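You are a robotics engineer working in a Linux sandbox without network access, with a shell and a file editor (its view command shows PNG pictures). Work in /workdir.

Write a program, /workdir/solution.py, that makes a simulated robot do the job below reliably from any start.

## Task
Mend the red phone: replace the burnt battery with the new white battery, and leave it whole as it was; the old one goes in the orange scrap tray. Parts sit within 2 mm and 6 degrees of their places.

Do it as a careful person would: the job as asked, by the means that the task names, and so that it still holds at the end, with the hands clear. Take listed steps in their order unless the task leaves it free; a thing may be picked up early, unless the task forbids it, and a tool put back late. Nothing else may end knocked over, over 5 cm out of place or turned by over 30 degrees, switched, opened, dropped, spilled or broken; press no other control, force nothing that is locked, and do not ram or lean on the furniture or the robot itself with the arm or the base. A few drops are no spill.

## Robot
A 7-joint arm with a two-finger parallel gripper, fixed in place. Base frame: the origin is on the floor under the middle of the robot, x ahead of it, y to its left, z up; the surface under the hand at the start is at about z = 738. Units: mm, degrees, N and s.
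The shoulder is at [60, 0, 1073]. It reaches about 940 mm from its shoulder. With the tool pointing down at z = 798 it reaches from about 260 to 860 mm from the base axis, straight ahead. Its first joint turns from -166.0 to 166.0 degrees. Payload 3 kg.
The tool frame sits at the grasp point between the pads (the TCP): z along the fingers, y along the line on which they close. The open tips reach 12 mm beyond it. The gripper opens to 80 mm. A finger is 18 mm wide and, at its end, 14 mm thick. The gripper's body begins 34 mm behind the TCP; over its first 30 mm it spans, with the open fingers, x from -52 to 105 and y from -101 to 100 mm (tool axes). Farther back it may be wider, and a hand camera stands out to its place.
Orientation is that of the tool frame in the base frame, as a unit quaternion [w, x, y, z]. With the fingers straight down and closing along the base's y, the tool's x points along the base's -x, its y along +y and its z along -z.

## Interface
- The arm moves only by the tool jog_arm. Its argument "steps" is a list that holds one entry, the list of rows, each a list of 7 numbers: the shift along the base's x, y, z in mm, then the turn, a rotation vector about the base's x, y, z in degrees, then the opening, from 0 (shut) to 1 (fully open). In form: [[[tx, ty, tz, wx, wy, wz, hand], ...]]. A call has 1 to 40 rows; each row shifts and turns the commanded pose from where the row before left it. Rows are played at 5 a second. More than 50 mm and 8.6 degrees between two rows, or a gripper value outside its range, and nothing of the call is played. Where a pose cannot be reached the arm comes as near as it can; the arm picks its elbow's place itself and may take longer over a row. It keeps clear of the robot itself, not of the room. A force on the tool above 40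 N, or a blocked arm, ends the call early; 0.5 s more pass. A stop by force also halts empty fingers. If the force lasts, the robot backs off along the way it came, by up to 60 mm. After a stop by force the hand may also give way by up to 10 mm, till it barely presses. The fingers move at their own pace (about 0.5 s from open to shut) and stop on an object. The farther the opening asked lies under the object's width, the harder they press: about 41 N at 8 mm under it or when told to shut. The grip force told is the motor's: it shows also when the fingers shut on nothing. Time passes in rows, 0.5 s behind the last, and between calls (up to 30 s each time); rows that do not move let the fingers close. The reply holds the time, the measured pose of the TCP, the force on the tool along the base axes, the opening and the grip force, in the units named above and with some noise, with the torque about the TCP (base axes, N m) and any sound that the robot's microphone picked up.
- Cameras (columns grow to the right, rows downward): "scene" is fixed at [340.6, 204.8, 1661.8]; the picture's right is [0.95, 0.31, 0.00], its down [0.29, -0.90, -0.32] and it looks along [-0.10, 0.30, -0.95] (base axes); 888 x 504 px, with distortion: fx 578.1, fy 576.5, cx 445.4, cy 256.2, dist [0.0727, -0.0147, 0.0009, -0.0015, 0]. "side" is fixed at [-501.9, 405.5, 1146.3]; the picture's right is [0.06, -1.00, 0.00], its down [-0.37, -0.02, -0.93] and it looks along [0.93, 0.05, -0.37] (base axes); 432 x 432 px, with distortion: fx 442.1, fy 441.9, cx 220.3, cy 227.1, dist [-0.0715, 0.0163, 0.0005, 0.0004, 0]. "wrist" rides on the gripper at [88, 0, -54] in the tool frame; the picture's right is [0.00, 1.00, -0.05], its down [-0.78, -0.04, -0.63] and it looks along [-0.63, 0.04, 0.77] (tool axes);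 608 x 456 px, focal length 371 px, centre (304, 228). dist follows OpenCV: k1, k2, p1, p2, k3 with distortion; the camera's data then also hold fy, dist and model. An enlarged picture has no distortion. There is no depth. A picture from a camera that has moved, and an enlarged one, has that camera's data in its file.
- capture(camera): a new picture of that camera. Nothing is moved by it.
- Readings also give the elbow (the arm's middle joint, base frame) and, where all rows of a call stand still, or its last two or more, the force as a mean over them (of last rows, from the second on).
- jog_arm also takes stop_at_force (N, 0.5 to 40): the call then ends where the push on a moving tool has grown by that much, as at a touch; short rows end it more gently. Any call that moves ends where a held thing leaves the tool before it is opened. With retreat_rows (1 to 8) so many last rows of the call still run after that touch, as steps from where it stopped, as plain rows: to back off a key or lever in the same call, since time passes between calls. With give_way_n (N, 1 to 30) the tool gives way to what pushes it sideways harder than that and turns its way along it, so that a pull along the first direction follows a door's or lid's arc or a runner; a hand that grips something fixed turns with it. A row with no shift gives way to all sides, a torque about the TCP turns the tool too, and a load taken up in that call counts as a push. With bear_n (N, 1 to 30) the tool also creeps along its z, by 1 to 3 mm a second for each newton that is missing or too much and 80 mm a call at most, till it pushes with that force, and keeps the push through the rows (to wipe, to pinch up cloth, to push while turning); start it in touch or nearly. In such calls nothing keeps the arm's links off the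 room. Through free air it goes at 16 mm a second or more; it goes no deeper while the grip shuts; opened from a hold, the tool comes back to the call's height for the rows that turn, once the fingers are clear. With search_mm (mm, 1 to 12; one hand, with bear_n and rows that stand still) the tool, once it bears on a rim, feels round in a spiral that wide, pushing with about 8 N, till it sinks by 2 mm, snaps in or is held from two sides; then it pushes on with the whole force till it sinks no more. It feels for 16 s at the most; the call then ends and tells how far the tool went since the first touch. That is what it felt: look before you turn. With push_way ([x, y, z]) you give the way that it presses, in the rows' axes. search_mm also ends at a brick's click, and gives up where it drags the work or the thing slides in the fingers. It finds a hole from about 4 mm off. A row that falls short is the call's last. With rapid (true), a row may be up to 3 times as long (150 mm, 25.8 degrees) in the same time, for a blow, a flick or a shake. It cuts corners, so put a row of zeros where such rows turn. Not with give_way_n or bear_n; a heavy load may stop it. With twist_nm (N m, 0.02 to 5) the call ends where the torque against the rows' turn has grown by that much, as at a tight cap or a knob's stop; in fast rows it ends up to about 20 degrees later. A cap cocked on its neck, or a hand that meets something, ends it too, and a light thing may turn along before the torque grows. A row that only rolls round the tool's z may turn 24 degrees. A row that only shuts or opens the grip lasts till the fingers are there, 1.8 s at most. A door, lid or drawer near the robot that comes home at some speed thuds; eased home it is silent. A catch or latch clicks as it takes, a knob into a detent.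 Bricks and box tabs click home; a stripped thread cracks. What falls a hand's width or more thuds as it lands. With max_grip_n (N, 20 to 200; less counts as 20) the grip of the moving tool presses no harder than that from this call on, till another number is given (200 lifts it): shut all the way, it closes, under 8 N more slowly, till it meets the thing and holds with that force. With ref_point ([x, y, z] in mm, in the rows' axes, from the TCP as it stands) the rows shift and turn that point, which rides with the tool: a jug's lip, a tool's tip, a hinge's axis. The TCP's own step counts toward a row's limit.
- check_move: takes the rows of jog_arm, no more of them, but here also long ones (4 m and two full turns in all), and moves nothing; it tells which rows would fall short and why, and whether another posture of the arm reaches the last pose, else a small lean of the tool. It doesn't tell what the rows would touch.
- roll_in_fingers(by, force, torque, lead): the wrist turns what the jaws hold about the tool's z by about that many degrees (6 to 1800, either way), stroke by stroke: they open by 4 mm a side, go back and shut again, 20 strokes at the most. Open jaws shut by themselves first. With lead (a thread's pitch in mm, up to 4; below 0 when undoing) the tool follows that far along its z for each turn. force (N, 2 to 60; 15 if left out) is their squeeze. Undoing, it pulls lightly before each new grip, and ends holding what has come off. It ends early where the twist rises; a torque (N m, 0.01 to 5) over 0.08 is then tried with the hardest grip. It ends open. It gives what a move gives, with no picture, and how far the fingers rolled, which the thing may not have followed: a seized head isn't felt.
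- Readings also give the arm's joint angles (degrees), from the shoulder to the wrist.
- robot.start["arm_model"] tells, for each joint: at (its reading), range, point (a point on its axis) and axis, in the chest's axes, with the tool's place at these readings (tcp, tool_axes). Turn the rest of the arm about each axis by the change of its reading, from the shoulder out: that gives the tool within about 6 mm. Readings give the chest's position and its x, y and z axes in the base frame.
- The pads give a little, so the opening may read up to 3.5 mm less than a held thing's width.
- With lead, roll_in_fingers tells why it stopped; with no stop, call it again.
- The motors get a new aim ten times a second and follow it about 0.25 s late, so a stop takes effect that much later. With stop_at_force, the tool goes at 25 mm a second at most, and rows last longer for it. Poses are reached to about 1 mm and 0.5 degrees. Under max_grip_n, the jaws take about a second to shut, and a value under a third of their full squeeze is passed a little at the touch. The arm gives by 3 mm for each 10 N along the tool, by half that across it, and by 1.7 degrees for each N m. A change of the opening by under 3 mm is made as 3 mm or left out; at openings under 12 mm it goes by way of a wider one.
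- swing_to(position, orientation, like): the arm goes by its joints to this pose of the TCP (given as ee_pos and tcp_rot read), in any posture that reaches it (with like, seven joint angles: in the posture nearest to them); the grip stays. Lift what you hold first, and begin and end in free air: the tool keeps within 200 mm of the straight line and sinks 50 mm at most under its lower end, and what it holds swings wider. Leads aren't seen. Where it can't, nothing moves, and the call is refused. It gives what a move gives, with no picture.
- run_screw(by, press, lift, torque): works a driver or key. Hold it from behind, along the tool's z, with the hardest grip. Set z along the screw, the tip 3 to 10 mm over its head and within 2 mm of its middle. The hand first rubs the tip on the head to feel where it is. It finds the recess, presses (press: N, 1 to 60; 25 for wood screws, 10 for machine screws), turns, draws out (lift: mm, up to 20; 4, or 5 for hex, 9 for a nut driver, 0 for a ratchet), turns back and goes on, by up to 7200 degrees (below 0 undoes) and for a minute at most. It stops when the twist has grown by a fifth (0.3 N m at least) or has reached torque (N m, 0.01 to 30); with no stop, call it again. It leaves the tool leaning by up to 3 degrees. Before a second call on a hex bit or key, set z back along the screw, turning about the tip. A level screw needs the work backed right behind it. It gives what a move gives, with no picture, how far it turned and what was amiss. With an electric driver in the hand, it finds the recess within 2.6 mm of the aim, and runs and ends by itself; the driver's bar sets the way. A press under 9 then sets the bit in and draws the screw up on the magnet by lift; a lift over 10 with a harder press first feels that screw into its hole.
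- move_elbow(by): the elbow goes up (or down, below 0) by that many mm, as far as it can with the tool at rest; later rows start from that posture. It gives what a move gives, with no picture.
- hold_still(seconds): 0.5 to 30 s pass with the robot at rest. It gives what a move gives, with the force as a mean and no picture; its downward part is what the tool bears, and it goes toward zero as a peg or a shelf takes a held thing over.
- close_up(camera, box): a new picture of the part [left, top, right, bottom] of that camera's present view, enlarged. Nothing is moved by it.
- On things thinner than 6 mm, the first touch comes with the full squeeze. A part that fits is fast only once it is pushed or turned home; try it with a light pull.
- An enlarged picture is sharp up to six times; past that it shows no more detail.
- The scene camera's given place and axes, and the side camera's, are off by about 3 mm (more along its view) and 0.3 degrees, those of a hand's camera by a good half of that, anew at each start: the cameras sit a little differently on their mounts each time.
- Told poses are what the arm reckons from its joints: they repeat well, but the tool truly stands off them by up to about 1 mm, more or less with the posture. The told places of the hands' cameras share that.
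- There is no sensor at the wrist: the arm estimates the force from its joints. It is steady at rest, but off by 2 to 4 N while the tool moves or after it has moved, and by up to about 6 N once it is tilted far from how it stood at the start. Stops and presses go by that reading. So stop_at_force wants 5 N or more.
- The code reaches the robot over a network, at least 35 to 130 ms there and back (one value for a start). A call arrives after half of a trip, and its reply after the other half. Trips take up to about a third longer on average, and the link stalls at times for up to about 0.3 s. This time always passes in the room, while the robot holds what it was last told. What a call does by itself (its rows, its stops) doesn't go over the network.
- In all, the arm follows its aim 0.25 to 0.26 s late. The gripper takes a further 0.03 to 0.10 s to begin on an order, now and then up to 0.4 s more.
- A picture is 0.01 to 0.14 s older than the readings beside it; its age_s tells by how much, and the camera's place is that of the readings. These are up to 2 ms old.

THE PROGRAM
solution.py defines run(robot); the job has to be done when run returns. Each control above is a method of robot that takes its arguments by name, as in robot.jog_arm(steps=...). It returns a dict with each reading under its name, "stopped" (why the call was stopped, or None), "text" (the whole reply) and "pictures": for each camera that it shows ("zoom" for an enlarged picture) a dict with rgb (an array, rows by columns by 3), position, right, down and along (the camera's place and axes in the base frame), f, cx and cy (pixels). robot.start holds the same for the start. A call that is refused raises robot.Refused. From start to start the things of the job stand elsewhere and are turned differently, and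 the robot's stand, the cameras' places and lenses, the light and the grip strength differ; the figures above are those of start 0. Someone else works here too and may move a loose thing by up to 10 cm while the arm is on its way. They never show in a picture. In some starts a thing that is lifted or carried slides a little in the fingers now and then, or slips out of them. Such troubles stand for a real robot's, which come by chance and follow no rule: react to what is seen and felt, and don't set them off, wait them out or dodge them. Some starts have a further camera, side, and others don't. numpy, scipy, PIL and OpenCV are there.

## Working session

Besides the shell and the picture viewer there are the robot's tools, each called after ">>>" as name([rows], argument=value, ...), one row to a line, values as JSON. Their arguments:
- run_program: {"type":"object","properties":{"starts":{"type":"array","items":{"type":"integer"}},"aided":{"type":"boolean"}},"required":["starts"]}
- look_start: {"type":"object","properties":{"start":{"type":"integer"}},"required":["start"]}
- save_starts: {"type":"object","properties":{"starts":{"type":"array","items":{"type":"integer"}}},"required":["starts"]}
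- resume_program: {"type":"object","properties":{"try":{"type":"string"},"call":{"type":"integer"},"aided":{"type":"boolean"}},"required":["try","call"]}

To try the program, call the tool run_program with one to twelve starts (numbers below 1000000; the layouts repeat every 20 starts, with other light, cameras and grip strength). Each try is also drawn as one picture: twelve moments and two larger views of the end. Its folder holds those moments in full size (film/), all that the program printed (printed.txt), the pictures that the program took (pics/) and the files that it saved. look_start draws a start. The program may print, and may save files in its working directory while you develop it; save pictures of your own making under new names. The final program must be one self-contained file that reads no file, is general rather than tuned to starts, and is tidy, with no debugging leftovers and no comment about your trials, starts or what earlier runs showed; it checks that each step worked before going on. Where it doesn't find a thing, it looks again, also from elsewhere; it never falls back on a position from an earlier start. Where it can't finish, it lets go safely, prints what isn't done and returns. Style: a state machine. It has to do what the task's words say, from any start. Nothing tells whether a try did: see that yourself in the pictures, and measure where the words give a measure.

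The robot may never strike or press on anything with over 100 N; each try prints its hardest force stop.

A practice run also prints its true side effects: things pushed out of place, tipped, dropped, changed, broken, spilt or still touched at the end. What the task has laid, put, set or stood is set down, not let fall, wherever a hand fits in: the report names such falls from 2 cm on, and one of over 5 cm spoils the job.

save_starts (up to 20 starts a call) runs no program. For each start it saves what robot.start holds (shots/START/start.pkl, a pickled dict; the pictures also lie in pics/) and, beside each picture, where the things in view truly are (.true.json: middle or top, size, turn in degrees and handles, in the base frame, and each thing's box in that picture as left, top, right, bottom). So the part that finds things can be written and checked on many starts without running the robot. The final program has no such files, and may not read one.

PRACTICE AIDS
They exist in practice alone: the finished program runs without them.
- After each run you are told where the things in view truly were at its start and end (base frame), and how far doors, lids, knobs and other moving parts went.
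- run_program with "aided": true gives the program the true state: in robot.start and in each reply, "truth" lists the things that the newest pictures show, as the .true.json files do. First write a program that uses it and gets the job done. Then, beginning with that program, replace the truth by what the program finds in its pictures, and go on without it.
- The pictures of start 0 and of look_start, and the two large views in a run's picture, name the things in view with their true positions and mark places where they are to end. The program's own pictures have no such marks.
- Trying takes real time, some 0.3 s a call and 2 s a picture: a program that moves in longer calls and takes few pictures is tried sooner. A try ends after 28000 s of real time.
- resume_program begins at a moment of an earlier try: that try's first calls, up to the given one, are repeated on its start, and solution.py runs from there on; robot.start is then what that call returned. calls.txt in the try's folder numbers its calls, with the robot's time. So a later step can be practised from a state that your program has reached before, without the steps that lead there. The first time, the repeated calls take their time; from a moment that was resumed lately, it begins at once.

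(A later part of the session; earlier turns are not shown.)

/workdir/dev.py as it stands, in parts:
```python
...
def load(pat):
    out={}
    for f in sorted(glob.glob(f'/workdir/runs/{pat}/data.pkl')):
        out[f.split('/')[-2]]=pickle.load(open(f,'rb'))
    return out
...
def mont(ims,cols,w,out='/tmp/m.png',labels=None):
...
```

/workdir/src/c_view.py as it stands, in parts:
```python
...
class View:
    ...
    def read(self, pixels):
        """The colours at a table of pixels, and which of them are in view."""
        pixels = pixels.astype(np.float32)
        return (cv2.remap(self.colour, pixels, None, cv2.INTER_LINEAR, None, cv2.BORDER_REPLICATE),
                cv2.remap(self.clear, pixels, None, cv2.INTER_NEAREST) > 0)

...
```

```bash
cd /workdir && cat src/c_view.py src/d_fit.py src/e_things.py src/f_eyes.py src/z_debug.py
```

```text
# ------------------------------------------------------------------ seeing

RED = np.array([1.0, -1.0, 0.0])        # weights on the logarithms of red, green and blue
WARM = np.array([1.0, 0.0, -1.0])
GREEN = np.array([-0.7, 1.0, -0.3])
BLUE = np.array([0.0, 0.0, 1.0])
LIGHT = np.array([0.34, 0.33, 0.33])
UNSEEN = 0.4                            # what a hidden border counts; a clear one counts 1


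class View:
    """A picture with its camera; tells the colour seen at places in the room."""

    def __init__(self, picture):
        self.colour = np.log(picture["rgb"].astype(np.float32) + 12)
        self.clear = np.ones(self.colour.shape[:2], np.uint8)
        self.camera = pose(picture["position"])
        self.camera[:3, :3] = np.transpose([picture[axis] for axis in ("right", "down", "along")])
        self.focal = np.array([picture["f"], picture.get("fy", picture["f"])])
        self.middle = np.array([picture["cx"], picture["cy"]]) - 0.5
        self.distortion = picture.get("dist", np.zeros(5))

    def project(self, points, camera=None):
        local = apply(np.linalg.inv(self.camera if camera is None else camera), points)
        flat = np.clip(local[..., :2] / np.maximum(local[..., 2:], 1), -1.2, 1.2)
        x, y = np.moveaxis(flat, -1, 0)
        k1, k2, p1, p2, k3 = self.distortion
        r2 = x * x + y * y
        gain = 1 + r2 * (k1 + r2 * (k2 + r2 * k3))
        bent = np.stack([x * gain + 2 * p1 * x * y + p2 * (r2 + 2 * x * x),
                         y * gain + 2 * p2 * x * y + p1 * (r2 + 2 * y * y)], -1)
        return bent * self.focal + self.middle

    def read(self, pixels):
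        """The colours at a table of pixels, and which of them are in view."""
        pixels = pixels.astype(np.float32)
        return (cv2.remap(self.colour, pixels, None, cv2.INTER_LINEAR, None, cv2.BORDER_REPLICATE),
                cv2.remap(self.clear, pixels, None, cv2.INTER_NEAREST) > 0)

    def plan(self, frame, half, step):
        """The frame's x-y plane as if seen from straight above."""
        return self.read(self.project(apply(frame, grid(half, step))))

    def slopes(self, frame, half, step):
        """Like plan, but how the red changes along x and y, which shadows hardly affect."""
        colour, seen = self.plan(frame, half, step)
        return np.dstack(np.gradient(cv2.GaussianBlur(colour[..., 0], None, 1.0))), seen

    def hide(self, points):
        """Leaves out the part of the picture that these points enclose."""
        hull = cv2.convexHull(np.round(self.project(points)).astype(np.int32))
        cv2.fillConvexPoly(self.clear, hull, 0)

    def hide_fingers(self, hand, width):
        tip = corners((-11, width / 2 - 1.5, -1.5), (11, width / 2 + 16, 22))
        shank = corners((-12, width / 2 + 2, 20), (12, width / 2 + 20, 20))
        root = corners((-14, width / 2, 48), (14, width / 2 + 30, 48))
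        for side, points in product((-1, 1), (tip, np.vstack([shank, root]))):
            self.hide(apply(hand, points * (1, side, 1)))


@dataclass
class Patch:
    """A rounded rectangle or a disc on a thing's top that stands out by its colour."""
    cue: np.ndarray             # weighted so that a clear contrast comes to 1
    half: tuple
    corner: float
    middle: tuple = (0.0, 0.0)
    wall: float = 0.0           # the depth of side walls of the same colour
    bold: bool = True           # whether it helps in a rough search

    def outline(self, per_side):
        """Points on the border and their outward normals, side after side."""
        along = np.tile(np.linspace(-1, 1, 2 * per_side + 1)[1::2], 4)
        turn = np.radians(np.repeat([0, 90, 180, 270], per_side))
        if self.corner >= max(self.half):
            turn += along * np.pi / 4
        normals = np.column_stack([np.cos(turn), np.sin(turn), 0 * turn])
        half = np.append(self.half, 0)
        sideways = np.cross(UP, normals) * along[:, None] * (half - self.corner)
        return np.append(self.middle, 0) + normals * half + sideways, normals

    def seen_outline(self, per_side, frame, scale, eye):
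        """The outline as an eye sees it: at the foot of the walls that face the eye."""
        points, normals = self.outline(per_side)
        facing = ((apply(np.linalg.inv(frame), eye) - scale * points) * normals).sum(1) > 0
        return points - np.outer(facing * self.wall, UP), normals

    def trace(self, view, camera, frame, scale, reach):
        """Finds the border within reach of where it should be.

        Gives the points that were found, their pixels, their normals in the
        picture, and how many points were in view.
        """
        points, normals = self.seen_outline(12, frame, scale, place(camera))
        middle, beside, outside = (view.project(apply(frame, scale * points + shift), camera)
                                   for shift in (0, np.cross(UP, normals), normals))
        along = (beside - middle) / (np.linalg.norm(beside - middle, axis=1)[:, None] + 1e-9)
        across = along[:, ::-1] * (-1, 1)
        window = np.clip(reach * ((outside - middle) * across).sum(1), 2, 60)[:, None]
        offsets = np.arange(-window.max() - 4, window.max() + 4, 0.25)
        lines = middle[:, None] + offsets[:, None] * across[:, None]
        colours, seen = zip(*(view.read(lines + shift * along[:, None]) for shift in range(-3, 4)))
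        colours, seen = np.mean(colours, 0), np.all(seen, 0)

        # The strongest drop of the cue picks the edge; the colour's slope pins it down.
        drop = -18 * ndimage.gaussian_filter1d(colours @ self.cue, 5, order=1, mode="nearest")
        rating = drop * seen * (1 - 0.5 * (offsets / window) ** 2) * (np.abs(offsets) <= window)
        best, each = rating.argmax(1), np.arange(len(points))
        slope = ndimage.gaussian_filter1d(np.exp(colours), 2, axis=1, order=1, mode="nearest")
        weight = np.maximum((slope * slope[each, best][:, None]).sum(2), 0) ** 2
        weight *= np.abs(offsets - offsets[best, None]) < 2.6
        pixels = middle + across * ((weight * offsets).sum(1) / (weight.sum(1) + 1e-9))[:, None]
        in_view = (seen | (np.abs(offsets) > 3)).all(1)
        good = in_view & (rating[each, best] > 0.3)
        return points[good], pixels[good], across[good], int(in_view.sum())


@dataclass
class Match:
    """Where a thing seems to be, and how well the pictures agree, from 0 to 1."""
    score: float
    frame: np.ndarray = None
    scale: float = 1.0
    camera_error: np.ndarray = None

    def __lt__(self, other):
        return self.score < other.score


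# ------------------------------------------------------------------ things

@dataclass(eq=False)
class Thing:
    """A thing of the job: its shape and looks, and what is known of its whereabouts."""
    name: str
    size: tuple
    patches: list
    in_phone: tuple = (0, 0, 0)     # its top's middle, from that of the back cover
    grips: tuple = (0,)             # where along it the fingers may take it, the best first
    grip_depth: tuple = (0, 0)      # how far below its top the tips reach: least and wanted
    snaps: bool = True
    ends_alike: bool = False
    scale: float = 1.0
    frame: np.ndarray = None        # where it was last seen or put
    seat: np.ndarray = None         # where it belongs in the phone
    seated: bool = False
    lost: bool = True
    setbacks: int = 0
    missed_grips: int = 0

    @property
    def measures(self):
        return self.scale * np.array(self.size)

    def box(self, margin=0.0):
        length, width, thickness = self.measures
        return corners(np.array([-length / 2, -width / 2, -thickness]) - margin,
                       np.array([length / 2, width / 2, 0]) + margin)

    def _scores(self, view, around, half, step, slack, turns):
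        """For each turn and each point of the grid, how well the patches show there."""
        patches = [patch for patch in self.patches if patch.bold]
        radius = max(np.hypot(*np.add(patch.half, np.abs(patch.middle))) for patch in patches)
        margin = int((self.scale * radius + slack) / step) + 2
        rows, columns, _ = grid(half, step).shape
        colour, seen = view.plan(around, (np.array([columns, rows]) / 2 + margin) * step, step)
        colour = cv2.GaussianBlur(colour, None, max(0.7, 0.3 * slack / step))
        cues = [np.where(seen, colour @ patch.cue, np.nan).astype(np.float32) for patch in patches]

        def shifted(cue, point):
            left, top = np.round(point[:2] / step).astype(int) + margin
            return cue[top:top + rows, left:left + columns]

        scores = []
        for turn in turns:
            sides = []
            for patch, cue in zip(patches, cues):
                points, normals = (apply(pose(yaw=turn), each) for each in patch.outline(4))
                inward = min(slack, 0.7 * min(patch.half))
                contrast = np.array([shifted(cue, self.scale * point - inward * normal)
                                     - shifted(cue, self.scale * point + slack * normal)
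                                     for point, normal in zip(points, normals)])
                contrast = np.nan_to_num(np.clip(contrast, -0.5, 1), nan=UNSEEN)
                sides.extend(contrast.reshape(4, 4, rows, columns).mean(1))
            scores.append(0.75 * np.mean(sides, 0) + 0.25 * np.min(sides, 0))
        return np.array(scores)

    def spot(self, view, around, half, step, slack, turns):
        """The four best rough matches in the x-y plane of a frame, the best first."""
        scores = self._scores(view, around, half, step, slack, turns)
        blur = (0.8, slack / step, slack / step)
        ranking = scores + ndimage.gaussian_filter(scores, blur, mode="nearest")
        points, found = grid(half, step), []
        for _ in range(4):
            turn, *cell = best = np.unravel_index(ranking.argmax(), ranking.shape)
            point = points[tuple(cell)]
            found.append(Match(float(scores[best]), around @ pose(point, turns[turn])))
            ranking[:, np.linalg.norm(points - point, axis=2) < 30] = -np.inf
        return found

    def fit(self, views, frame, play, reaches, scale_play=0.0, camera_play=(0,) * 6):
        """Fits the patches' borders to the views; each play tells how far a guess may be off."""
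        plays = np.concatenate([play, [scale_play], camera_play])
        free = plays > 0

        def unpack(values):
            change = np.zeros(len(plays))
            change[free] = values * plays[free]
            return nudged(frame, change[:6]), self.scale + change[6], change[7:]

        def misses(values, borders):
            now, scale, error = unpack(values)
            return np.concatenate([
                ((view.project(apply(now, scale * points), nudged(view.camera, error)) - pixels)
                 * across).sum(1) for view, (points, pixels, across, _) in borders])

        def residuals(values, borders, spread):
            miss = misses(values, borders)
            softened = 2 * spread * np.sign(miss) * np.sqrt(np.log1p((miss / spread) ** 2))
            return np.append(softened, values)

        solution = np.zeros(free.sum())
        for reach in reaches:
            guess, scale, error = unpack(solution)
            traced = [(view, patch.trace(view, nudged(view.camera, error), guess, scale, reach))
                      for view in views for patch in self.patches]
            solution = least_squares(residuals, solution, args=(traced, 0.7 * reach), max_nfev=30).x
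        in_view = sum(border[3] for _, border in traced)
        agreeing = np.exp(-(misses(solution, traced) / 1.5) ** 2).sum()
        return Match(agreeing / max(in_view, 20), *unpack(solution))

    def sight(self, views):
        """The best exact match near the last known frame, lying level or leaning."""
        turns = range(-90, 90, 5) if self.ends_alike else range(0, 360, 5)
        best = Match(0.0)
        for (pitch, roll), lift in product(LEANS, (0, -6, 6, -12, 12, 20)):
            plane = pose(place(self.frame) + lift * UP, yaw_of(self.frame), pitch, roll)
            rough = self.spot(views[0], plane, (39, 39), 1.5, 3, turns)[0]
            if rough.score > 0.55:
                best = max(best, self.fit(views, rough.frame, (5, 5, 6, 6, 6, 5), (5, 2.5, 1.5)))
            if best.score > 0.8:
                break
        return best


class Scorched(Thing):
    """A thing without clear borders, known by the pattern that its top once showed."""
    first_sight = None      # a view and the thing's frame in it

    @property
    def inside(self):
        return self.measures[:2] / 2 - 3

    def _scores(self, view, around, half, step, slack, turns):
        first_view, first_frame = self.first_sight
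        pattern, _ = first_view.slopes(first_frame, self.inside, step)
        full_strength = np.square(pattern).sum()
        points, scores = grid(half, step), []
        for turn in turns:
            turned = apply(pose(yaw=-turn), points)[..., :2]
            extent = np.abs(turned).max((0, 1)) + self.inside + step
            slopes, _ = view.slopes(around @ pose(yaw=turn), extent, step)
            likeness = cv2.matchTemplate(slopes, pattern, cv2.TM_CCOEFF_NORMED)
            strength = cv2.matchTemplate(slopes, pattern, cv2.TM_CCOEFF) / full_strength
            cells = turned / step + np.array(likeness.shape[::-1]) // 2
            scores.append(cv2.remap(np.minimum(likeness, 3 * strength),
                                    cells.astype(np.float32), None, cv2.INTER_LINEAR))
        return np.array(scores)

    def spot(self, view, around, half, step, slack, turns):
        found = super().spot(view, around, half, step, slack, turns)
        return sorted((self.fit([view], rough.frame, (3, 3, 0, 0, 0, 4)) for rough in found),
                      reverse=True)

    def fit(self, views, frame, play, reaches=()):
        first_view, first_frame = self.first_sight
        pattern, known = first_view.slopes(first_frame, self.inside, 1.2)
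        masks = [known & view.slopes(frame, self.inside, 1.2)[1] for view in views]
        if min(mask.mean() for mask in masks) < 0.4:
            return Match(0.0, frame)

        def likeness(values):
            now, total = nudged(frame, values * play), 0.0
            for view, mask in zip(views, masks):
                first, second = pattern[mask], view.slopes(now, self.inside, 1.2)[0][mask]
                norms = np.linalg.norm(first) * np.linalg.norm(second)
                total += float((first * second).sum() / (norms + 1e-6))
            return total / len(views)

        best = minimize(lambda values: values @ values - 400 * likeness(values), np.zeros(6),
                        method="Powell", options={"xtol": 0.02, "ftol": 1e-4}).x
        return Match(max(likeness(best), 0) ** 2, nudged(frame, best * play))


def make_things():
    """The measures are those of a phone 122 mm long; the true scale is measured."""
    cover = Thing("red back cover", (122, 56.2, 10.6), [
        Patch(RED / 0.3, (61, 28.15), 8, wall=10.6),
        Patch(-RED / 0.3, (6.1, 6.1), 6.1, (-48.6, 13.3)),                  # the lens ring
    ], grips=(0, 35, -35), grip_depth=(5, 8.5))
    inner = Thing("black inner cover", (112, 47.6, 7.4), [
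        Patch(-LIGHT / 0.25, (56, 23.8), 6, wall=7.4),
        Patch(WARM / 0.4, (20.1, 20.1), 20.1, (5.7, 0)),                    # the coil
        Patch(-WARM / 0.4, (8, 8), 8, (5.7, 0)),
    ], (0, 0, -1.4), grips=(0, 32, -32), grip_depth=(3.5, 6))
    link = Thing("orange ribbon link", (85.6, 13.4, 3.1), [
        Patch(WARM / 0.5, (36.1, 5.8), 1.5),
        Patch(-WARM / 0.4, (2.9, 5.7), 1, (-39, 0), bold=False),            # the plugs
        Patch(-WARM / 0.4, (2.9, 5.7), 1, (39, 0), bold=False),
    ], (3, 0, -3.2), grips=(39, -39), grip_depth=(1.3, 6), ends_alike=True)
    new = Thing("white battery", (55.4, 40.1, 5), [
        Patch(BLUE / 0.3, (24.3, 20.05), 2, (3.4, 0)),
        Patch(WARM / 0.5, (3.4, 20.05), 1.5, (-24.3, 0)),                   # the contact band
    ], (3, 0, -4.7), grips=(0, 18, -18), grip_depth=(2.5, 4.2), snaps=False)
    old = Scorched("burnt battery", new.size, [], new.in_phone, new.grips, new.grip_depth, False)
    tray = Thing("orange scrap tray", (124, 124, 28), [
        Patch(WARM / 0.35, (62, 62), 14, wall=28),
    ])
    return cover, inner, link, old, new, tray


# -------------------------------------------------------------------- eyes

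class Eyes:
    """Takes pictures; knows how the hand camera sits and how far its data are off."""

    def __init__(self, robot, arm):
        self.robot, self.arm = robot, arm
        self.mount = between(arm.hand, View(robot.start["pictures"]["wrist"]).camera)
        self.error = np.zeros(6)

    def look(self, camera="wrist"):
        view = View(self.arm.note(self.robot.capture(camera=camera))["pictures"][camera])
        if camera == "wrist":
            view.camera = nudged(view.camera, self.error)
            view.hide_fingers(self.arm.hand, self.arm.width)
        return view

    def look_down_on(self, frame):
        """A wide view of the frame's surroundings, with its y running down the picture."""
        camera = frame @ pose(yaw=180, roll=168) @ pose((0, 0, -420))
        self.arm.opening = FULL_OPEN
        self.arm.travel(camera @ np.linalg.inv(self.mount))
        return self.look()


class Floorplan:
    """The bare, level ground around the phone, as wide views show it."""
    HALF, STEP = (330, 240), 1.5

    def __init__(self, view, bench):
        self.bench = bench
        self.points = grid(self.HALF, self.STEP)
        x, y = self.points[..., 0], self.points[..., 1]
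        self.colour, smooth = self._read(view)
        regions, _ = ndimage.label(smooth)
        large = [regions == label for label, count in enumerate(np.bincount(regions.ravel()))
                 if label and count * self.STEP ** 2 > 8000]
        by_holder, nothing = (np.abs(x) < 50) & (np.abs(y) < 80), np.zeros_like(smooth)
        table = sum((region for region in large if region[by_holder].any()), nothing)
        if not table.any():
            raise Trouble("no bare table is seen around the phone")
        green = self.colour @ GREEN - np.median(self.colour[table] @ GREEN)
        self.mat = sum((region for region in large if np.median(green[region]) > 0.15
                        and np.median(self.colour[region] @ (0, 1, -1)) > 0), nothing)
        self.ground = table | self.mat
        self.bare = self.ground.copy()
        self.back = y[table & (np.abs(x) < 50)].max()       # beyond this, things may stand tall

    def _read(self, view):
        colour, seen = view.plan(self.bench, self.HALF, self.STEP)
        colour = cv2.GaussianBlur(colour, None, 1.2)
        slope = np.hypot(cv2.Sobel(colour, -1, 1, 0), cv2.Sobel(colour, -1, 0, 1)).max(2) / 8
        smooth = seen & (slope < max(0.02, 3 * np.median(slope[seen])))
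        return colour, ndimage.binary_opening(smooth, iterations=2)

    def update(self, view):
        """Bare is the ground that still looks as it did at first."""
        colour, smooth = self._read(view)
        change = colour - self.colour
        change -= np.median(change[self.ground], axis=0)
        self.bare = self.ground & smooth & (np.abs(change).max(2) < 0.25)

    def block(self, frame):
        middle = place(between(self.bench, frame))
        self.bare &= np.linalg.norm((self.points - middle)[..., :2], axis=2) > 45

    def overhang(self, hand):
        """How far the hand's body reaches beyond the free table, toward the back."""
        body = apply(between(self.bench, hand), corners(*HAND_BODY))
        return max(body[:, 1].max() - self.back, 0.0)

    def parking_place(self, part, arm, held):
        """Where to lay the held part, so that it lies flat and the fingers fit beside it."""
        room = (self.STEP * ndimage.distance_transform_edt(self.bare)).astype(np.float32)
        x, y, _ = np.moveaxis(apply(between(arm.shoulder, self.bench), self.points), -1, 0)
        bearing, stretch = np.degrees(np.arctan2(y, x)), np.hypot(x, y) + abs(held[0, 3])
        length, width, thickness = part.measures
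        nearby, backward = grid((75, 75), self.STEP), self.points[..., 1]
        fingers = (FINGER[0] / 2, width / 2 + GAP + FINGER[1])
        best_cost, best = np.inf, None
        for turn in range(0, 360, 15):
            hand = pose(yaw=turn) @ np.linalg.inv(held)
            on_part = np.abs(apply(pose(yaw=-turn), nearby))[..., :2] <= (length / 2, width / 2)
            on_fingers = np.abs(apply(np.linalg.inv(hand), nearby))[..., :2] <= fingers
            footprint = (on_part.all(2) | on_fingers.all(2)).astype(np.uint8)
            margin = cv2.erode(room, footprint, borderValue=0)
            twist = wrap(bearing - yaw_of(self.bench @ hand) - WRIST_MIDDLE)
            farthest = backward + apply(hand, corners(*HAND_BODY))[:, 1].max()
            cost = (0.5 * np.linalg.norm(self.points, axis=2) + 0.2 * np.maximum(backward, 0)
                    + 0.2 * np.abs(twist - arm.wrist_twist(arm.aim))
                    + 0.8 * np.maximum(np.abs(twist) - 110, 0)
                    - 90 * self.mat - 6 * np.minimum(margin, 6))
            cost[(margin <= 0) | (stretch > REACH - 30)
                 | (np.abs(twist) > 150) | (farthest > self.back - 10)] = np.inf
            cell = np.unravel_index(cost.argmin(), cost.shape)
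            if cost[cell] < best_cost:
                top = self.points[cell] + UP * (thickness + MAT * self.mat[cell])
                best_cost, best = cost[cell], self.bench @ pose(top, turn)
        if best is None:
            raise Trouble("there is no free place for it")
        return best



# ---- practice only
import pickle, traceback, time, zlib
DROPS=0.0
def run(robot):
    np.set_printoptions(precision=1, suppress=True, linewidth=200)
    log=open('log.txt','w'); D=[]; T={}; G=globals()
    def L(*a): print(*a,file=log,flush=True)
    R=Repair(robot); st=['']; quiet=[0]; job=[0]
    rng=np.random.default_rng(zlib.crc32(str(robot.start['ee_pos']).encode()))
    def rel(f):
        if f is None: return 'None'
        r=f if R.cover.seat is None else between(R.cover.seat,f)
        return f'{place(r)}{angles(r)}'
    def truth(n):
        t=T.get(n)
        return '' if not t else 'T'+rel(pose(t['centre'][:2]+[t['foot_top_z'][1]],t['yaw']))+f" tilt {t['tilt']}"
    class Rob:
        start=robot.start; Refused=robot.Refused; n=0
        def done(s,r,tag=''):
            s.n+=1; R.arm.reading=r; j=r['joint angles']
            L('  ',s.n,r['time'],tag,rel(R.arm.hand),'F',np.array(r['force']),'w',r['gripper_width'],r['grip_force'],'J%.0f,%.0f,%.0f'%(j[1],j[2],j[6]),r.get('heard') or '',(r['stopped'] or '').replace('the force on the tool changed by as much as was asked','touch')[:50], 'SHORT '+r['text'][r['text'].find('out of reach'):][:300] if 'out of reach' in r['text'] else '')
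            return r
        def jog_arm(s,**k): return s.done(robot.jog_arm(**k))
        def swing_to(s,**k):
            try: return s.done(robot.swing_to(**k),'SWING')
            except robot.Refused as e: L('REFUSED',e,k); raise
        def move_elbow(s,**k): return s.done(robot.move_elbow(**k),'ELBOW')
        def capture(s,camera):
            r=robot.capture(camera=camera); s.n+=1; T.clear()
            for t in r.get('truth',[]): T[t['name']]=t
            p=dict(r['pictures'][camera]); p['rgb']=cv2.imencode('.png',p['rgb'])[1]
            D.append(dict(n=s.n,state=st[0],job=max(0,8-len(R.jobs)),part=R.part.name,cam=camera,pic=p,hand=R.arm.hand,width=R.arm.width,truth=dict(T),error=R.eyes.error,held=R.held,bench=R.bench,
                          things={t.name:(t.frame,t.seat,t.scale) for t in (R.cover,R.inner,R.link,R.old,R.new,R.tray)}))
            L('  ',s.n,'PIC',len(D)-1,truth(R.part.name),list(r) if s.n==1 else '')
            return r
        def __getattr__(s,k): return getattr(robot,k)
    R.robot=R.arm.robot=R.eyes.robot=Rob()
    def logged(cls,name,fmt):
        f=cls.__dict__[name]
        def w(self,*a,**k):
            quiet[0]+=1; t=time.process_time()
            try: r=f(self,*a,**k)
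            finally: quiet[0]-=1
            if not quiet[0]: L('   '+name,fmt(self,r),'%.1fs'%(time.process_time()-t))
            return r
        setattr(cls,name,w)
    mf=lambda s,r:'%s %.2f %s s %.3f'%(s.name.split()[-1],r.score,rel(r.frame),r.scale)
    logged(Thing,'fit',mf); logged(Scorched,'fit',mf); logged(Thing,'sight',mf)
    logged(Thing,'spot',lambda s,r:'%s %s %s'%(s.name.split()[-1],[round(m.score,2) for m in r[:2]],rel(r[0].frame)))
    logged(Repair,'check_hold',lambda s,r:'%s%s %s'%(place(s.held),angles(s.held),r[1]))
    logged(Repair,'lay',lambda s,r:'%s %s'%(s.part.name,r and round(r,1)))
    def wrapstate(n):
        m=getattr(Repair,n)
        def w(self):
            st[0]=n; L(n,self.part.name)
            try: return m(self)
            except Trouble as t: L('TROUBLE',t); raise
        w.__name__=n; setattr(Repair,n,w)
    for n in 'find_phone measure_phone begin_job search locate grip lift park scrap check_tray insert press inspect recover give_up finish'.split(): wrapstate(n)
    co=R.carry_over; dropped=set()
    def co_(frame):
        key=(R.part.name,len([1 for p,s in R.jobs if s!=R.park]))
        if key not in dropped:
            dropped.add(key)
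            if rng.random()<DROPS:
                goal=R.kept_clear(frame@np.linalg.inv(R.held)); line=R.arm._line(R.arm.aim,at_height(goal,R.carry_height(goal)),3)
                f=rng.random(); L('DROP',R.part.name,round(f,2)); R.arm.move(line[int(f*len(line))])
                R.arm.set_fingers(R.arm.width+8); R.arm.rise(R.arm.height+15); R.arm.set_fingers(0); raise Trouble('TEST DROP')
        return co(frame)
    R.carry_over=co_
    R.jobs=[(p,getattr(R,s.__name__)) for p,s in R.jobs]
    try: R.run()
    except Exception: traceback.print_exc(); L(traceback.format_exc())
    pickle.dump(D,open('data.pkl','wb'))
```

```bash
cd /workdir && cat solution.py; ls runs | tail -20; cat dev.py
```

```text
import numpy as np
def run(robot):
    def J(t,r): print(t,np.round(r['joint angles']).astype(int),np.round(r['elbow']).astype(int),np.round(r['ee_pos']).astype(int),'SHORT' if 'reach' in r['text'] else ''); return r
    def sw(t,p,q,like):
        try: return J('swing '+t,robot.swing_to(position=p,orientation=q,**({'like':like} if like else {})))
        except robot.Refused as e: print('swing',t,'no')
    r=robot.start; q=r['tcp_rot']; p=np.array(r['ee_pos'])
    for z in (860,950,1300):
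      o=[]
      for x,y in ((-100,450),(-100,600),(-250,500),(-300,650)):
        a=np.array([x,y,z]); rows=[list(a-p),list(np.array([250,y,z])-a)]
        t=robot.check_move(steps=[[[float(v) for v in r]+[0,0,30,1] for r in rows]])['text']; o.append('OK' if 'every' in t else t[18:26]+t[t.find('short by')+8:][:7])
      print(z,o)
    r=sw('up',list(np.add(r['ee_pos'],[0,0,10])),q,None) or r
    r=sw('like',[196,452,1068],q,[74,0,0,120,0,55,74]) or sw('any',[196,452,1068],q,None) or sw('low',[196,560,900],q,None) or sw('far',[400,400,1000],q,None) or r
    r=J('e',robot.move_elbow(by=200))
    raise SystemExit
023_start55
023_start56
023_start57
023_start58
023_start59
023_start62
023_start69
025_start56
025_start57
025_start59
025_start62
026_start56
026_start57
027_start56
028_start1
028_start56
029_start13
029_start56
030_start1
030_start56
import pickle,glob,sys,time
exec(''.join(open(f).read() for f in sorted(glob.glob('/workdir/src/[a-y]*.py'))))
np.set_printoptions(precision=1,suppress=True,linewidth=200)
def load(pat):
    out={}
    for f in sorted(glob.glob(f'/workdir/runs/{pat}/data.pkl')):
        out[f.split('/')[-2]]=pickle.load(open(f,'rb'))
    return out
def TP(t): return pose(t['centre'][:2]+[t['foot_top_z'][1]],t['yaw'])
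def V(d):
    v=View(d['pic']); v.hide_fingers(d['hand'],d['width']); return v
def bgr(c): return np.ascontiguousarray(np.clip(np.exp(c)-12,0,255).astype(np.uint8)[...,::-1])
def mont(ims,cols,w,out='/tmp/m.png',labels=None):
    L=[]
    for k,i in enumerate(ims):
        s=w/i.shape[1]; i=cv2.resize(i,(w,int(i.shape[0]*s)),interpolation=cv2.INTER_AREA if s<1 else cv2.INTER_CUBIC)
        if labels: cv2.putText(i,str(labels[k]),(3,14),0,.45,(0,255,255),1)
        L.append(i)
    h=max(i.shape[0] for i in L); L=[cv2.copyMakeBorder(i,0,h-i.shape[0],0,0,0) for i in L]
    while len(L)%cols: L.append(L[0]*0)
    cv2.imwrite(out,np.vstack([np.hstack(L[k:k+cols]) for k in range(0,len(L),cols)]))
def draw(v,patches,frame,scale,err=np.zeros(6),img=None,k=1,col=(0,255,255)):
    i=cv2.resize(bgr(v.colour),None,fx=k,fy=k,interpolation=cv2.INTER_CUBIC) if img is None else img
    cam=nudged(v.camera,err)
    for p in patches:
        pts,_=p.seen_outline(8,frame,scale,place(cam))
        for x,y in (v.project(apply(frame,scale*pts),cam)+.5)*k-.5: cv2.circle(i,(int(round(x)),int(round(y))),1,col,-1)
    return i
def ruler(c,half,k=8,d=10):
    i=bgr(c); cx,cy=i.shape[1]//2,i.shape[0]//2
    for x in range(-(half[0]//d)*d,half[0]+1,d): cv2.line(i,(cx+k*x,0),(cx+k*x,12),(0,255,255)); cv2.putText(i,str(x),(cx-8+k*x,25),0,.4,(0,255,255))
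    for x in range(-(half[1]//d)*d,half[1]+1,d): cv2.line(i,(0,cy+k*x),(12,cy+k*x),(0,255,255)); cv2.putText(i,str(x),(14,cy+4+k*x),0,.4,(0,255,255))
    return i
def sides(v,patches,frame,scale,reach=1.2):
    """mean outward miss in mm per side (+x,+y,-x,-y) of each patch"""
    out=[]
    for p in patches:
        pts,pix,ac,_=trace(v,v.camera,p,frame,scale,reach)
        P,N=p.seen_outline(12,frame,scale,place(v.camera))
        m=np.full(48,np.nan)
        for q,x,a in zip(pts,pix,ac):
            k=np.argmin(np.linalg.norm(P-q,axis=1)); u=v.project(apply(frame,scale*q))
            m[k]=((x-u)@a)/((v.project(apply(frame,scale*q+N[k]))-u)@a)
        out+=[np.nanmedian(r) if np.isfinite(r).any() else np.nan for r in m.reshape(4,12)]
    return np.array(out)
import json
def PV(path):
    j=json.load(open(path[:-4]+'.json')); j['rgb']=cv2.imread(path)[...,::-1]
    return View({k:(np.array(x) if isinstance(x,list) else x) for k,x in j.items()})
def V(d):
    p=dict(d['pic'])
    if p['rgb'].ndim<3: p['rgb']=cv2.imdecode(p['rgb'],1)
    v=View(p)
    if d.get('cam','wrist')=='wrist':
        v.camera=nudged(v.camera,d.get('error',np.zeros(6))); v.hide_fingers(d['hand'],d['width'])
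    return v
TH={t.name:t for t in make_things()}
JOB=['red back cover','black inner cover','orange ribbon link','burnt battery','white battery','orange ribbon link','black inner cover','red back cover']
def show(d,frame=None,k=1):
    v=V(d); n=JOB[d['job']]; f,seat,s=d['things'][n]
    if d['held'] is not None: f=d['hand']@d['held']
    if frame is not None: f=frame
    return bgr(v.colour) if f is None else draw(v,TH[n].patches,f,s,k=k)

def part_of(d): return d.get('part') or JOB[d['job']]
def thing(D,d):
    n=part_of(d); t=TH[n]; t.frame,t.seat,t.scale=d['things'][n]
    if n=='burnt battery':
        e=[e for e in D if part_of(e)==n and e['state']=='locate'][0]; t.first_sight=(V(e),e['things'][n][0])
    return t
def show(d,frame=None,k=1):
    v=V(d); n=part_of(d); f,seat,s=d['things'][n]
    if d['held'] is not None: f=d['hand']@d['held']
    if frame is not None: f=frame
    return bgr(v.colour) if f is None else draw(v,TH[n].patches or TH['white battery'].patches,f,s,k=k)
```

```bash
cd /workdir && ls runs/030_start56 runs/030_start56/film runs/023_start56 runs/023_start56/film; ls runs/*.png | tail -5; cat runs/028_start56/printed.txt | head -40; cat runs/029_start56/printed.txt | head -40;  python3 -c "
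import pickle,glob,numpy as np
for f in sorted(glob.glob('shots/*/start.pkl'),key=lambda s:int(s.split('/')[1])):
    s=pickle.load(open(f,'rb')); print(f.split('/')[1],np.round(s['joint angles']).astype(int),np.round(s['ee_pos']).astype(int),np.round(s['elbow']).astype(int), np.round(s['chest position']))
s=pickle.load(open('shots/56/start.pkl','rb')); print(s['arm_model'])
"
```

```text
runs/023_start56:
calls.txt
data.pkl
film
film.png
log.txt
pics
printed.txt
solution.py

runs/023_start56/film:
00_0s.png
01_0s.png
02_0s.png
03_0s.png
04_0s.png
05_6s.png
06_6s.png
07_12s.png
08_12s.png
09_12s.png
10_12s.png
11_12s.png

runs/030_start56:
calls.txt
film
film.png
pics
printed.txt
solution.py

runs/030_start56/film:
00_0s.png
01_0s.png
02_0s.png
03_0s.png
04_0s.png
05_0s.png
06_5s.png
07_5s.png
08_5s.png
09_5s.png
10_5s.png
11_5s.png
[[0, 200, 0, 0, 0, 0], [300, 0, 0, 0, 0, 0]] would fall short: row 2 (row 2: the arm would meet the robot's body; short by 286.0 mm and 0.0 degrees; anothe
[[0, 300, 0, 0, 0, 0], [300, 0, 0, 0, 0, 0]] would fall short: row 1, 2 (row 1: the arm would meet the robot's body; short by 98.0 mm and 0.0 degrees; anot
[[0, 0, 0, 0, 0, 120], [300, 94, 0, 0, 0, 0]] would fall short: row 2 (row 2: the arm would meet the robot's body; short by 258.0 mm and 0.0 degrees; anothe
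[[0, 200, 0, 0, 0, 120], [300, 0, 0, 0, 0, 0]] would fall short: row 2 (row 2: the arm would meet the robot's body; short by 297.0 mm and 0.0 degrees; anothe
[[0, 0, 200, 0, 0, 0], [300, 94, 0, 0, 0, 0]] would fall short: row 2 (row 2: the arm would meet the robot's body; short by 289.0 mm and 0.0 degrees; anothe
[[0, 150, -120, 0, 0, 0], [300, 0, 0, 0, 0, 0]] would fall short: row 2 (row 2: the arm would meet the robot's body; short by 161.0 mm and 0.0 degrees; anothe
start [ 52 -46  58 147  41  69  82] [-118 -113 1322] [-104  359 1033] 
elbow20 [ 52 -46  58 147  41  69  82] [-118 -113 1322] [-104  359 1033] 
yaw [ 52 -46  58 147  41  69 -15] [-117 -112 1324] [-104  358 1033] 
elbow20 [ 52 -46  58 147  41  69 -14] [-117 -112 1324] [-104  358 1033] 
elbow100 [ 52 -46  58 147  41  69 -14] [-117 -112 1324] [-104  358 1033] SHORT
swing same it found no way there; nothing moved
swing any it found no way there; nothing moved
swing up [ 34 -74  64 143  60  92  67] [-226 -102 1193] [-104  358 1043] 
e-30 [ 30 -81  64 142  64  98  64] [-242  -91 1159] [-104  358 1043] 
e+60 [ 35 -71  64 143  58  90  68] [-218 -105 1209] [-104  359 1043] 
[0, 0, -20] [ 34 -72  85 150  76  76  64] [-233  -96 1181] [-104  358  903] 
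e+60 [ 35 -61  85 151  71  67  67] [-211  -88 1233] [-104  359  903] 
[-20, 0, 0] [ 37 -62  90 139  71  70  82] [-213 -105 1219] [-224  359  902] 
e+60 [ 37 -49  92 140  63  59  86] [-182  -81 1277] [-224  359  902] 
[20, 0, 0] [ 36 -52  84 151  66  60  69] [-185  -77 1274] [-104  359  903] 
[20, 0, 0] [ 28 -74  84 154  78  79  55] [-244  -72 1168] [-44 359 903] 
[20, 0, 0] [ 28 -74  84 154  77  78  55] [-244  -70 1168] [-41 359 902] can: row 1 (row 1: the arm would meet the robot's body; short by 18.0 
[20, 0, 0] [ 28 -74  84 154  77  78  55] [-244  -70 1168] [-41 359 902] can: row 1 (row 1: the arm would meet the robot's body; short by 20.0 
[20, 0, 0] [ 28 -74  84 154  77  78  55] [-244  -70 1168] [-41 359 902] can: row 1 (row 1: the arm would meet the robot's body; short by 20.0 
[20, 0, 0] [ 28 -74  84 154  77  78  55] [-244  -70 1168] [-41 359 902] can: row 1 (row 1: the arm would meet the robot's body; short by 20.0 
e+60 [ 28 -74  84 154  77  78  55] [-244  -70 1168] [-41 359 902] can: row 1
chest position: [-0.0, 0.1, 1073.1]
chest axes: [[1.0, 0.0,
swing any no
0 [ 71  -6  17 133   2  53  86] [  75  494 1026] [  51   49 1396] [  -0.    0. 1073.]
1 [ 54 -41  55 136  34  74  90] [-147  377 1094] [ -96  -98 1343] [  -0.   -0. 1073.]
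2 [ 21 -16   1 146   0  50  21] [ 459  157 1007] [  55   -1 1400] [   0.    0. 1073.]
3 [ 45 -16   0 137   0  60  45] [ 378  320 1071] [  53   -7 1399] [   0.    0. 1073.]
4 [ 71 -18  18 148   7  49  83] [ 72 417 998] [  30  -11 1398] [   0.   -0. 1073.]
5 [ 34 -21   1 137   0  64  35] [ 416  249 1094] [  31  -18 1398] [   0.   -0. 1073.]
6 [ 23 -26   1 150   0  56  24] [ 415  160 1040] [   1  -24 1393] [  -0.   -0. 1073.]
7 [ 26 -12   0 134   0  58  26] [ 483  210 1058] [  73    7 1399] [   0.   -0. 1073.]
8 [ 55 -12  50 128  11  60 100] [ -93  476 1062] [   0   25 1393] [   0.    0. 1073.]
9 [ 56 -25   1 155   1  50  57] [ 265  315 1005] [  26  -50 1394] [  -0.   -0. 1073.]
10 [ 32 -16   0 144   0  51  32] [ 428  229 1017] [  55   -3 1400] [  -0.   -0. 1073.]
11 [ 26 -32   2 153   1  58  27] [ 383  168 1048] [ -26  -39 1386] [   0.   -0. 1073.]
12 [ 61 -29   1 152   1  57  62] [ 235  330 1043] [  19  -71 1389] [   0.   -0. 1073.]
13 [ 83 -20  25 145  10  54 100] [ -74  404 1028] [  21  -32 1396] [  -0.   -0. 1073.]
14 [ 76  -8   7 138   1  49  82] [ 118  469 1001] [  60   41 1397] [   0.    0. 1073.]
15 [ 49  -3   1 127   0  56  49] [ 398  393 1038] [ 104   51 1393] [   0.   -0. 1073.]
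16 [ 59 -13   1 145   0  48  60] [276 379 997] [  63    7 1400] [   0.    0. 1073.]
17 [ 77 -25   8 155   4  50  81] [  99  377 1002] [  36  -54 1394] [  -0.   -0. 1073.]
18 [ 50  -8   0 130   0  59  50] [ 378  380 1061] [  83   28 1398] [  -0.    0. 1073.]
19 [ 72  -5   1 134   0  51  74] [ 196  472 1008] [  75   53 1395] [  -0.    0. 1073.]
56 [ 52 -46  58 147  41  69  82] [-104  359 1033] [-118 -113 1322] [  -0.    0. 1073.]
{'at': [51.65, -46.46, 57.98, 146.77, 41.35, 68.56, 81.62], 'range': [[-164.0, 164.0], [-99.0, 99.0], [-164.0, 164.0], [6.0, 174.0], [-164.0, 164.0], [-33.0, 179.0], [-209.0, 119.0]], 'point': [[60.0, 0.0, 0.0], [60.0, 0.0, 0.0], [-82.1, -179.6, 217.7], [-118.3, -112.6, 249.4], [-116.6, 271.4, 166.7], [-116.6, 271.4, 166.7], [-103.8, 358.4, 59.7]], 'axis': [[0.0, 0.0, 1.0], [-0.7842, 0.6205, 0.0], [-0.4498, -0.5684, 0.6889], [-0.7783, -0.129, -0.6146], [0.1361, 0.9208, -0.3656], [-0.9892, 0.1464, 0.0005], [-0.0005, 0.0, -1.0]], 'slides': [False, False, False, False, False, False, False], 'tcp': [-103.8, 358.4, -40.3], 'tool_axes': [[-1.0, 0.0008, 0.0005], [0.0008, 1.0, 0.0], [-0.0005, 0.0, -1.0]]}ls: cannot access 'runs/*.png': No such file or directory
```

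View /workdir/runs/023_start56/film.png

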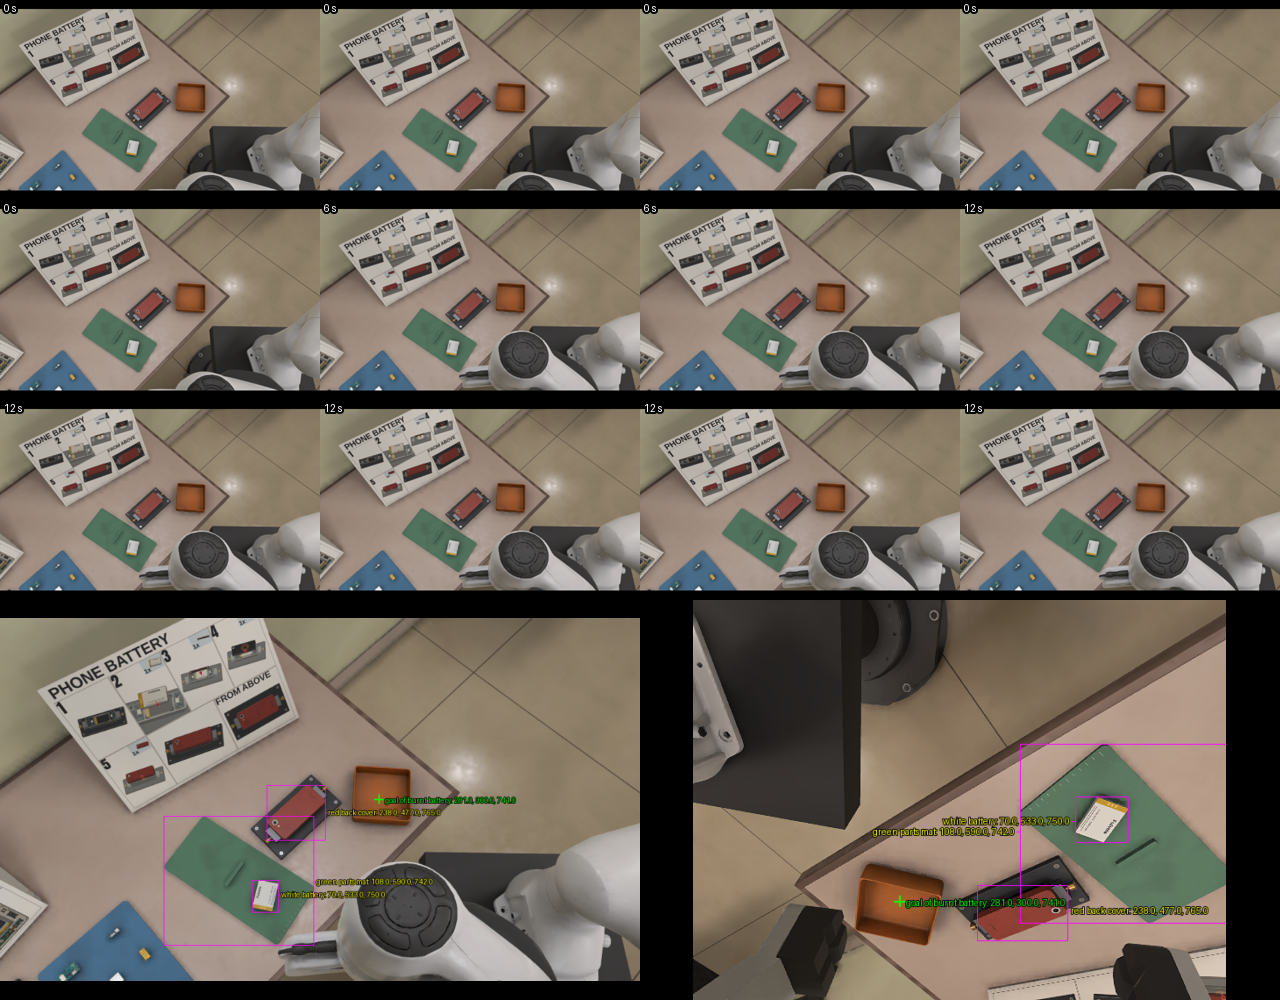

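```bash
cd /workdir && ls shots/56 shots/56/pics shots/1/pics; cat runs/030_start56/printed.txt runs/030_start1/printed.txt | head -30; cat runs/029_start13/printed.txt | head -30
```

```text
shots/1/pics:
000_scene.json
000_scene.png
000_scene.true.json
000_side.json
000_side.png
000_side.true.json
000_wrist.json
000_wrist.png
000_wrist.true.json

shots/56:
pics
start.pkl

shots/56/pics:
000_scene.json
000_scene.png
000_scene.true.json
000_side.json
000_side.png
000_side.true.json
000_wrist.json
000_wrist.png
000_wrist.true.json
860 ['row 2 (r 311.0 ', 'row 1, 2 25.0 m', 'row 2 (r 213.0 ', 'row 1, 2 72.0 m']
950 ['row 2 (r 298.0 ', 'row 1, 2 31.0 m', 'row 2 (r 211.0 ', 'row 1, 2 68.0 m']
1300 ['row 1, 2 82.0 m', 'row 1, 2 136.0 ', 'row 1, 2 22.0 m', 'row 1, 2 172.0 ']
swing up [ 34 -74  64 143  60  92  66] [-226 -102 1192] [-104  358 1042] 
swing like no
swing any no
swing low no
swing far no
e [ 51 -48  57 146  42  71  81] [-123 -116 1317] [-104  358 1043] SHORT
860 ['row 2 (r 313.0 ', 'row 1, 2 35.0 m', 'row 2 (r 211.0 ', 'row 1, 2 73.0 m']
950 ['row 2 (r 290.0 ', 'row 1, 2 34.0 m', 'row 2 (r 209.0 ', 'row 1, 2 74.0 m']
1300 ['row 1, 2 40.0 m', 'row 1, 2 129.0 ', 'row 1, 2 22.0 m', 'row 1, 2 164.0 ']
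swing up [ 48 -46  57 134  39  79  86] [-123 -102 1323] [-147  378 1104] 
swing like no
swing any no
swing low no
swing far no
e [ 54 -41  54 135  34  75  90] [ -96  -99 1342] [-146  377 1104] SHORT
swing up [ 81 -21  26 144  11  56 100] [  17  -38 1395] [ -74  404 1038] 
e-30 [ 81 -21  26 144  11  56 100] [  17  -38 1395] [ -74  404 1038] can: row 1
chest position: [-0.0, -0.2, 1073.0]
chest axes: [[1.0, 0.0
e+60 [ 81 -21  26 144  11  56 100] [  17  -38 1395] [ -74  404 1038] can: row 1
chest position: [-0.0, -0.2, 1073.0]
chest axes: [[1.0, 0.0
[0, 0, -20] [ 77  -3  32 152   3  31 106] [  30   63 1392] [-73 404 898] 
e+60 [ 77  -3  32 152   3  31 106] [  30   63 1392] [-73 404 898] can: row 1
chest position: [-0.0, -0.2, 1073.0]
chest axes: [[1.0, 0.0
[-20, 0, 0] [ 99   2  18 146  -1  32 119] [  20   85 1386] [-153  404  898] can: row 5 (row 5: the arm would meet the robot's body; short by 20.0 
e+60 [ 99   2  19 146  -1  32 119] [  20   85 1386] [-153  404  898] can: row 1
chest position: [-0.0, -0.2, 1073.0]
chest axes: [[1.0, 0.0
[20, 0, 0] [ 91  -4  13 153   2  30 102] [  41   58 1394] [-33 404 898] 
[20, 0, 0] [ 86  -5   9 155   2  30  93] [  51   52 1395] [ 26 404 898] 
[20, 0, 0] [ 82  -5   5 155   1  30  85] [  61   53 1395] [ 86 404 898] 
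[20, 0, 0] [ 77  -4   1 154   0  30  78] [  72   59 1394] [147 404 898] 
[20, 0, 0] [ 72  -2  -2 151   0  31  70] [  85   68 1391] [206 404 898] 
[20, 0, 0] [ 68   2  -5 146   0  32  62] [ 101   82 1386] [267 404 898] 
e+60 [ 68   2  -5 146   0  32  63] [ 101   82 1386] [266 404 898] can: row 1
chest position: [-0.0, -0.2, 1073.0]
chest axes: [[1.0, 0.0
swing any [ 65 -13   8 133   2  59  72] [  54   13 1399] [ 196  452 1068] 
```

```bash
cd /workdir && cat > /tmp/a.py <<'E'
from dev import *
ims=[cv2.imread(f'shots/{s}/pics/000_{c}.png') for s in (56,1,8) for c in ('side','scene','wrist')]
ims=[i if i is not None else np.zeros((300,400,3),np.uint8) for i in ims]
mont(ims,3,520)
for s in (56,1,8,13):
    st=pickle.load(open(f'shots/{s}/start.pkl','rb'))
    print(s,{c:(np.round(p['position']),np.round(p['along'],2)) for c,p in st['pictures'].items()})
E
python3 -c "exec(open('/tmp/a.py').read())"
```

```text
56 {'scene': (array([ -95.,  434., 1686.]), array([ 0.4,  0. , -0.9])), 'wrist': (array([-196.,  354., 1081.]), array([ 0.6, -0.1, -0.8])), 'side': (array([-555.,  695., 1072.]), array([ 0.9, -0.3, -0.2]))}
1 {'scene': (array([  69.,  219., 1717.]), array([ 0.1,  0.4, -0.9])), 'wrist': (array([-235.,  382., 1144.]), array([ 0.6, -0.1, -0.8])), 'side': (array([ 464., -268., 1107.]), array([-0.3,  0.9, -0.2]))}
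8 {'scene': (array([ -19.,  492., 1709.]), array([ 0.3,  0. , -0.9])), 'wrist': (array([-183.,  474., 1116.]), array([ 0.6, -0. , -0.8])), 'side': (array([-530.,  555., 1205.]), array([ 0.9, -0. , -0.4]))}
13 {'scene': (array([ 190.,  404., 1757.]), array([ 0.1,  0.1, -1. ])), 'wrist': (array([-165.,  405., 1079.]), array([ 0.6, -0. , -0.8])), 'side': (array([ 455., -300., 1181.]), array([-0.2,  0.9, -0.3]))}
```

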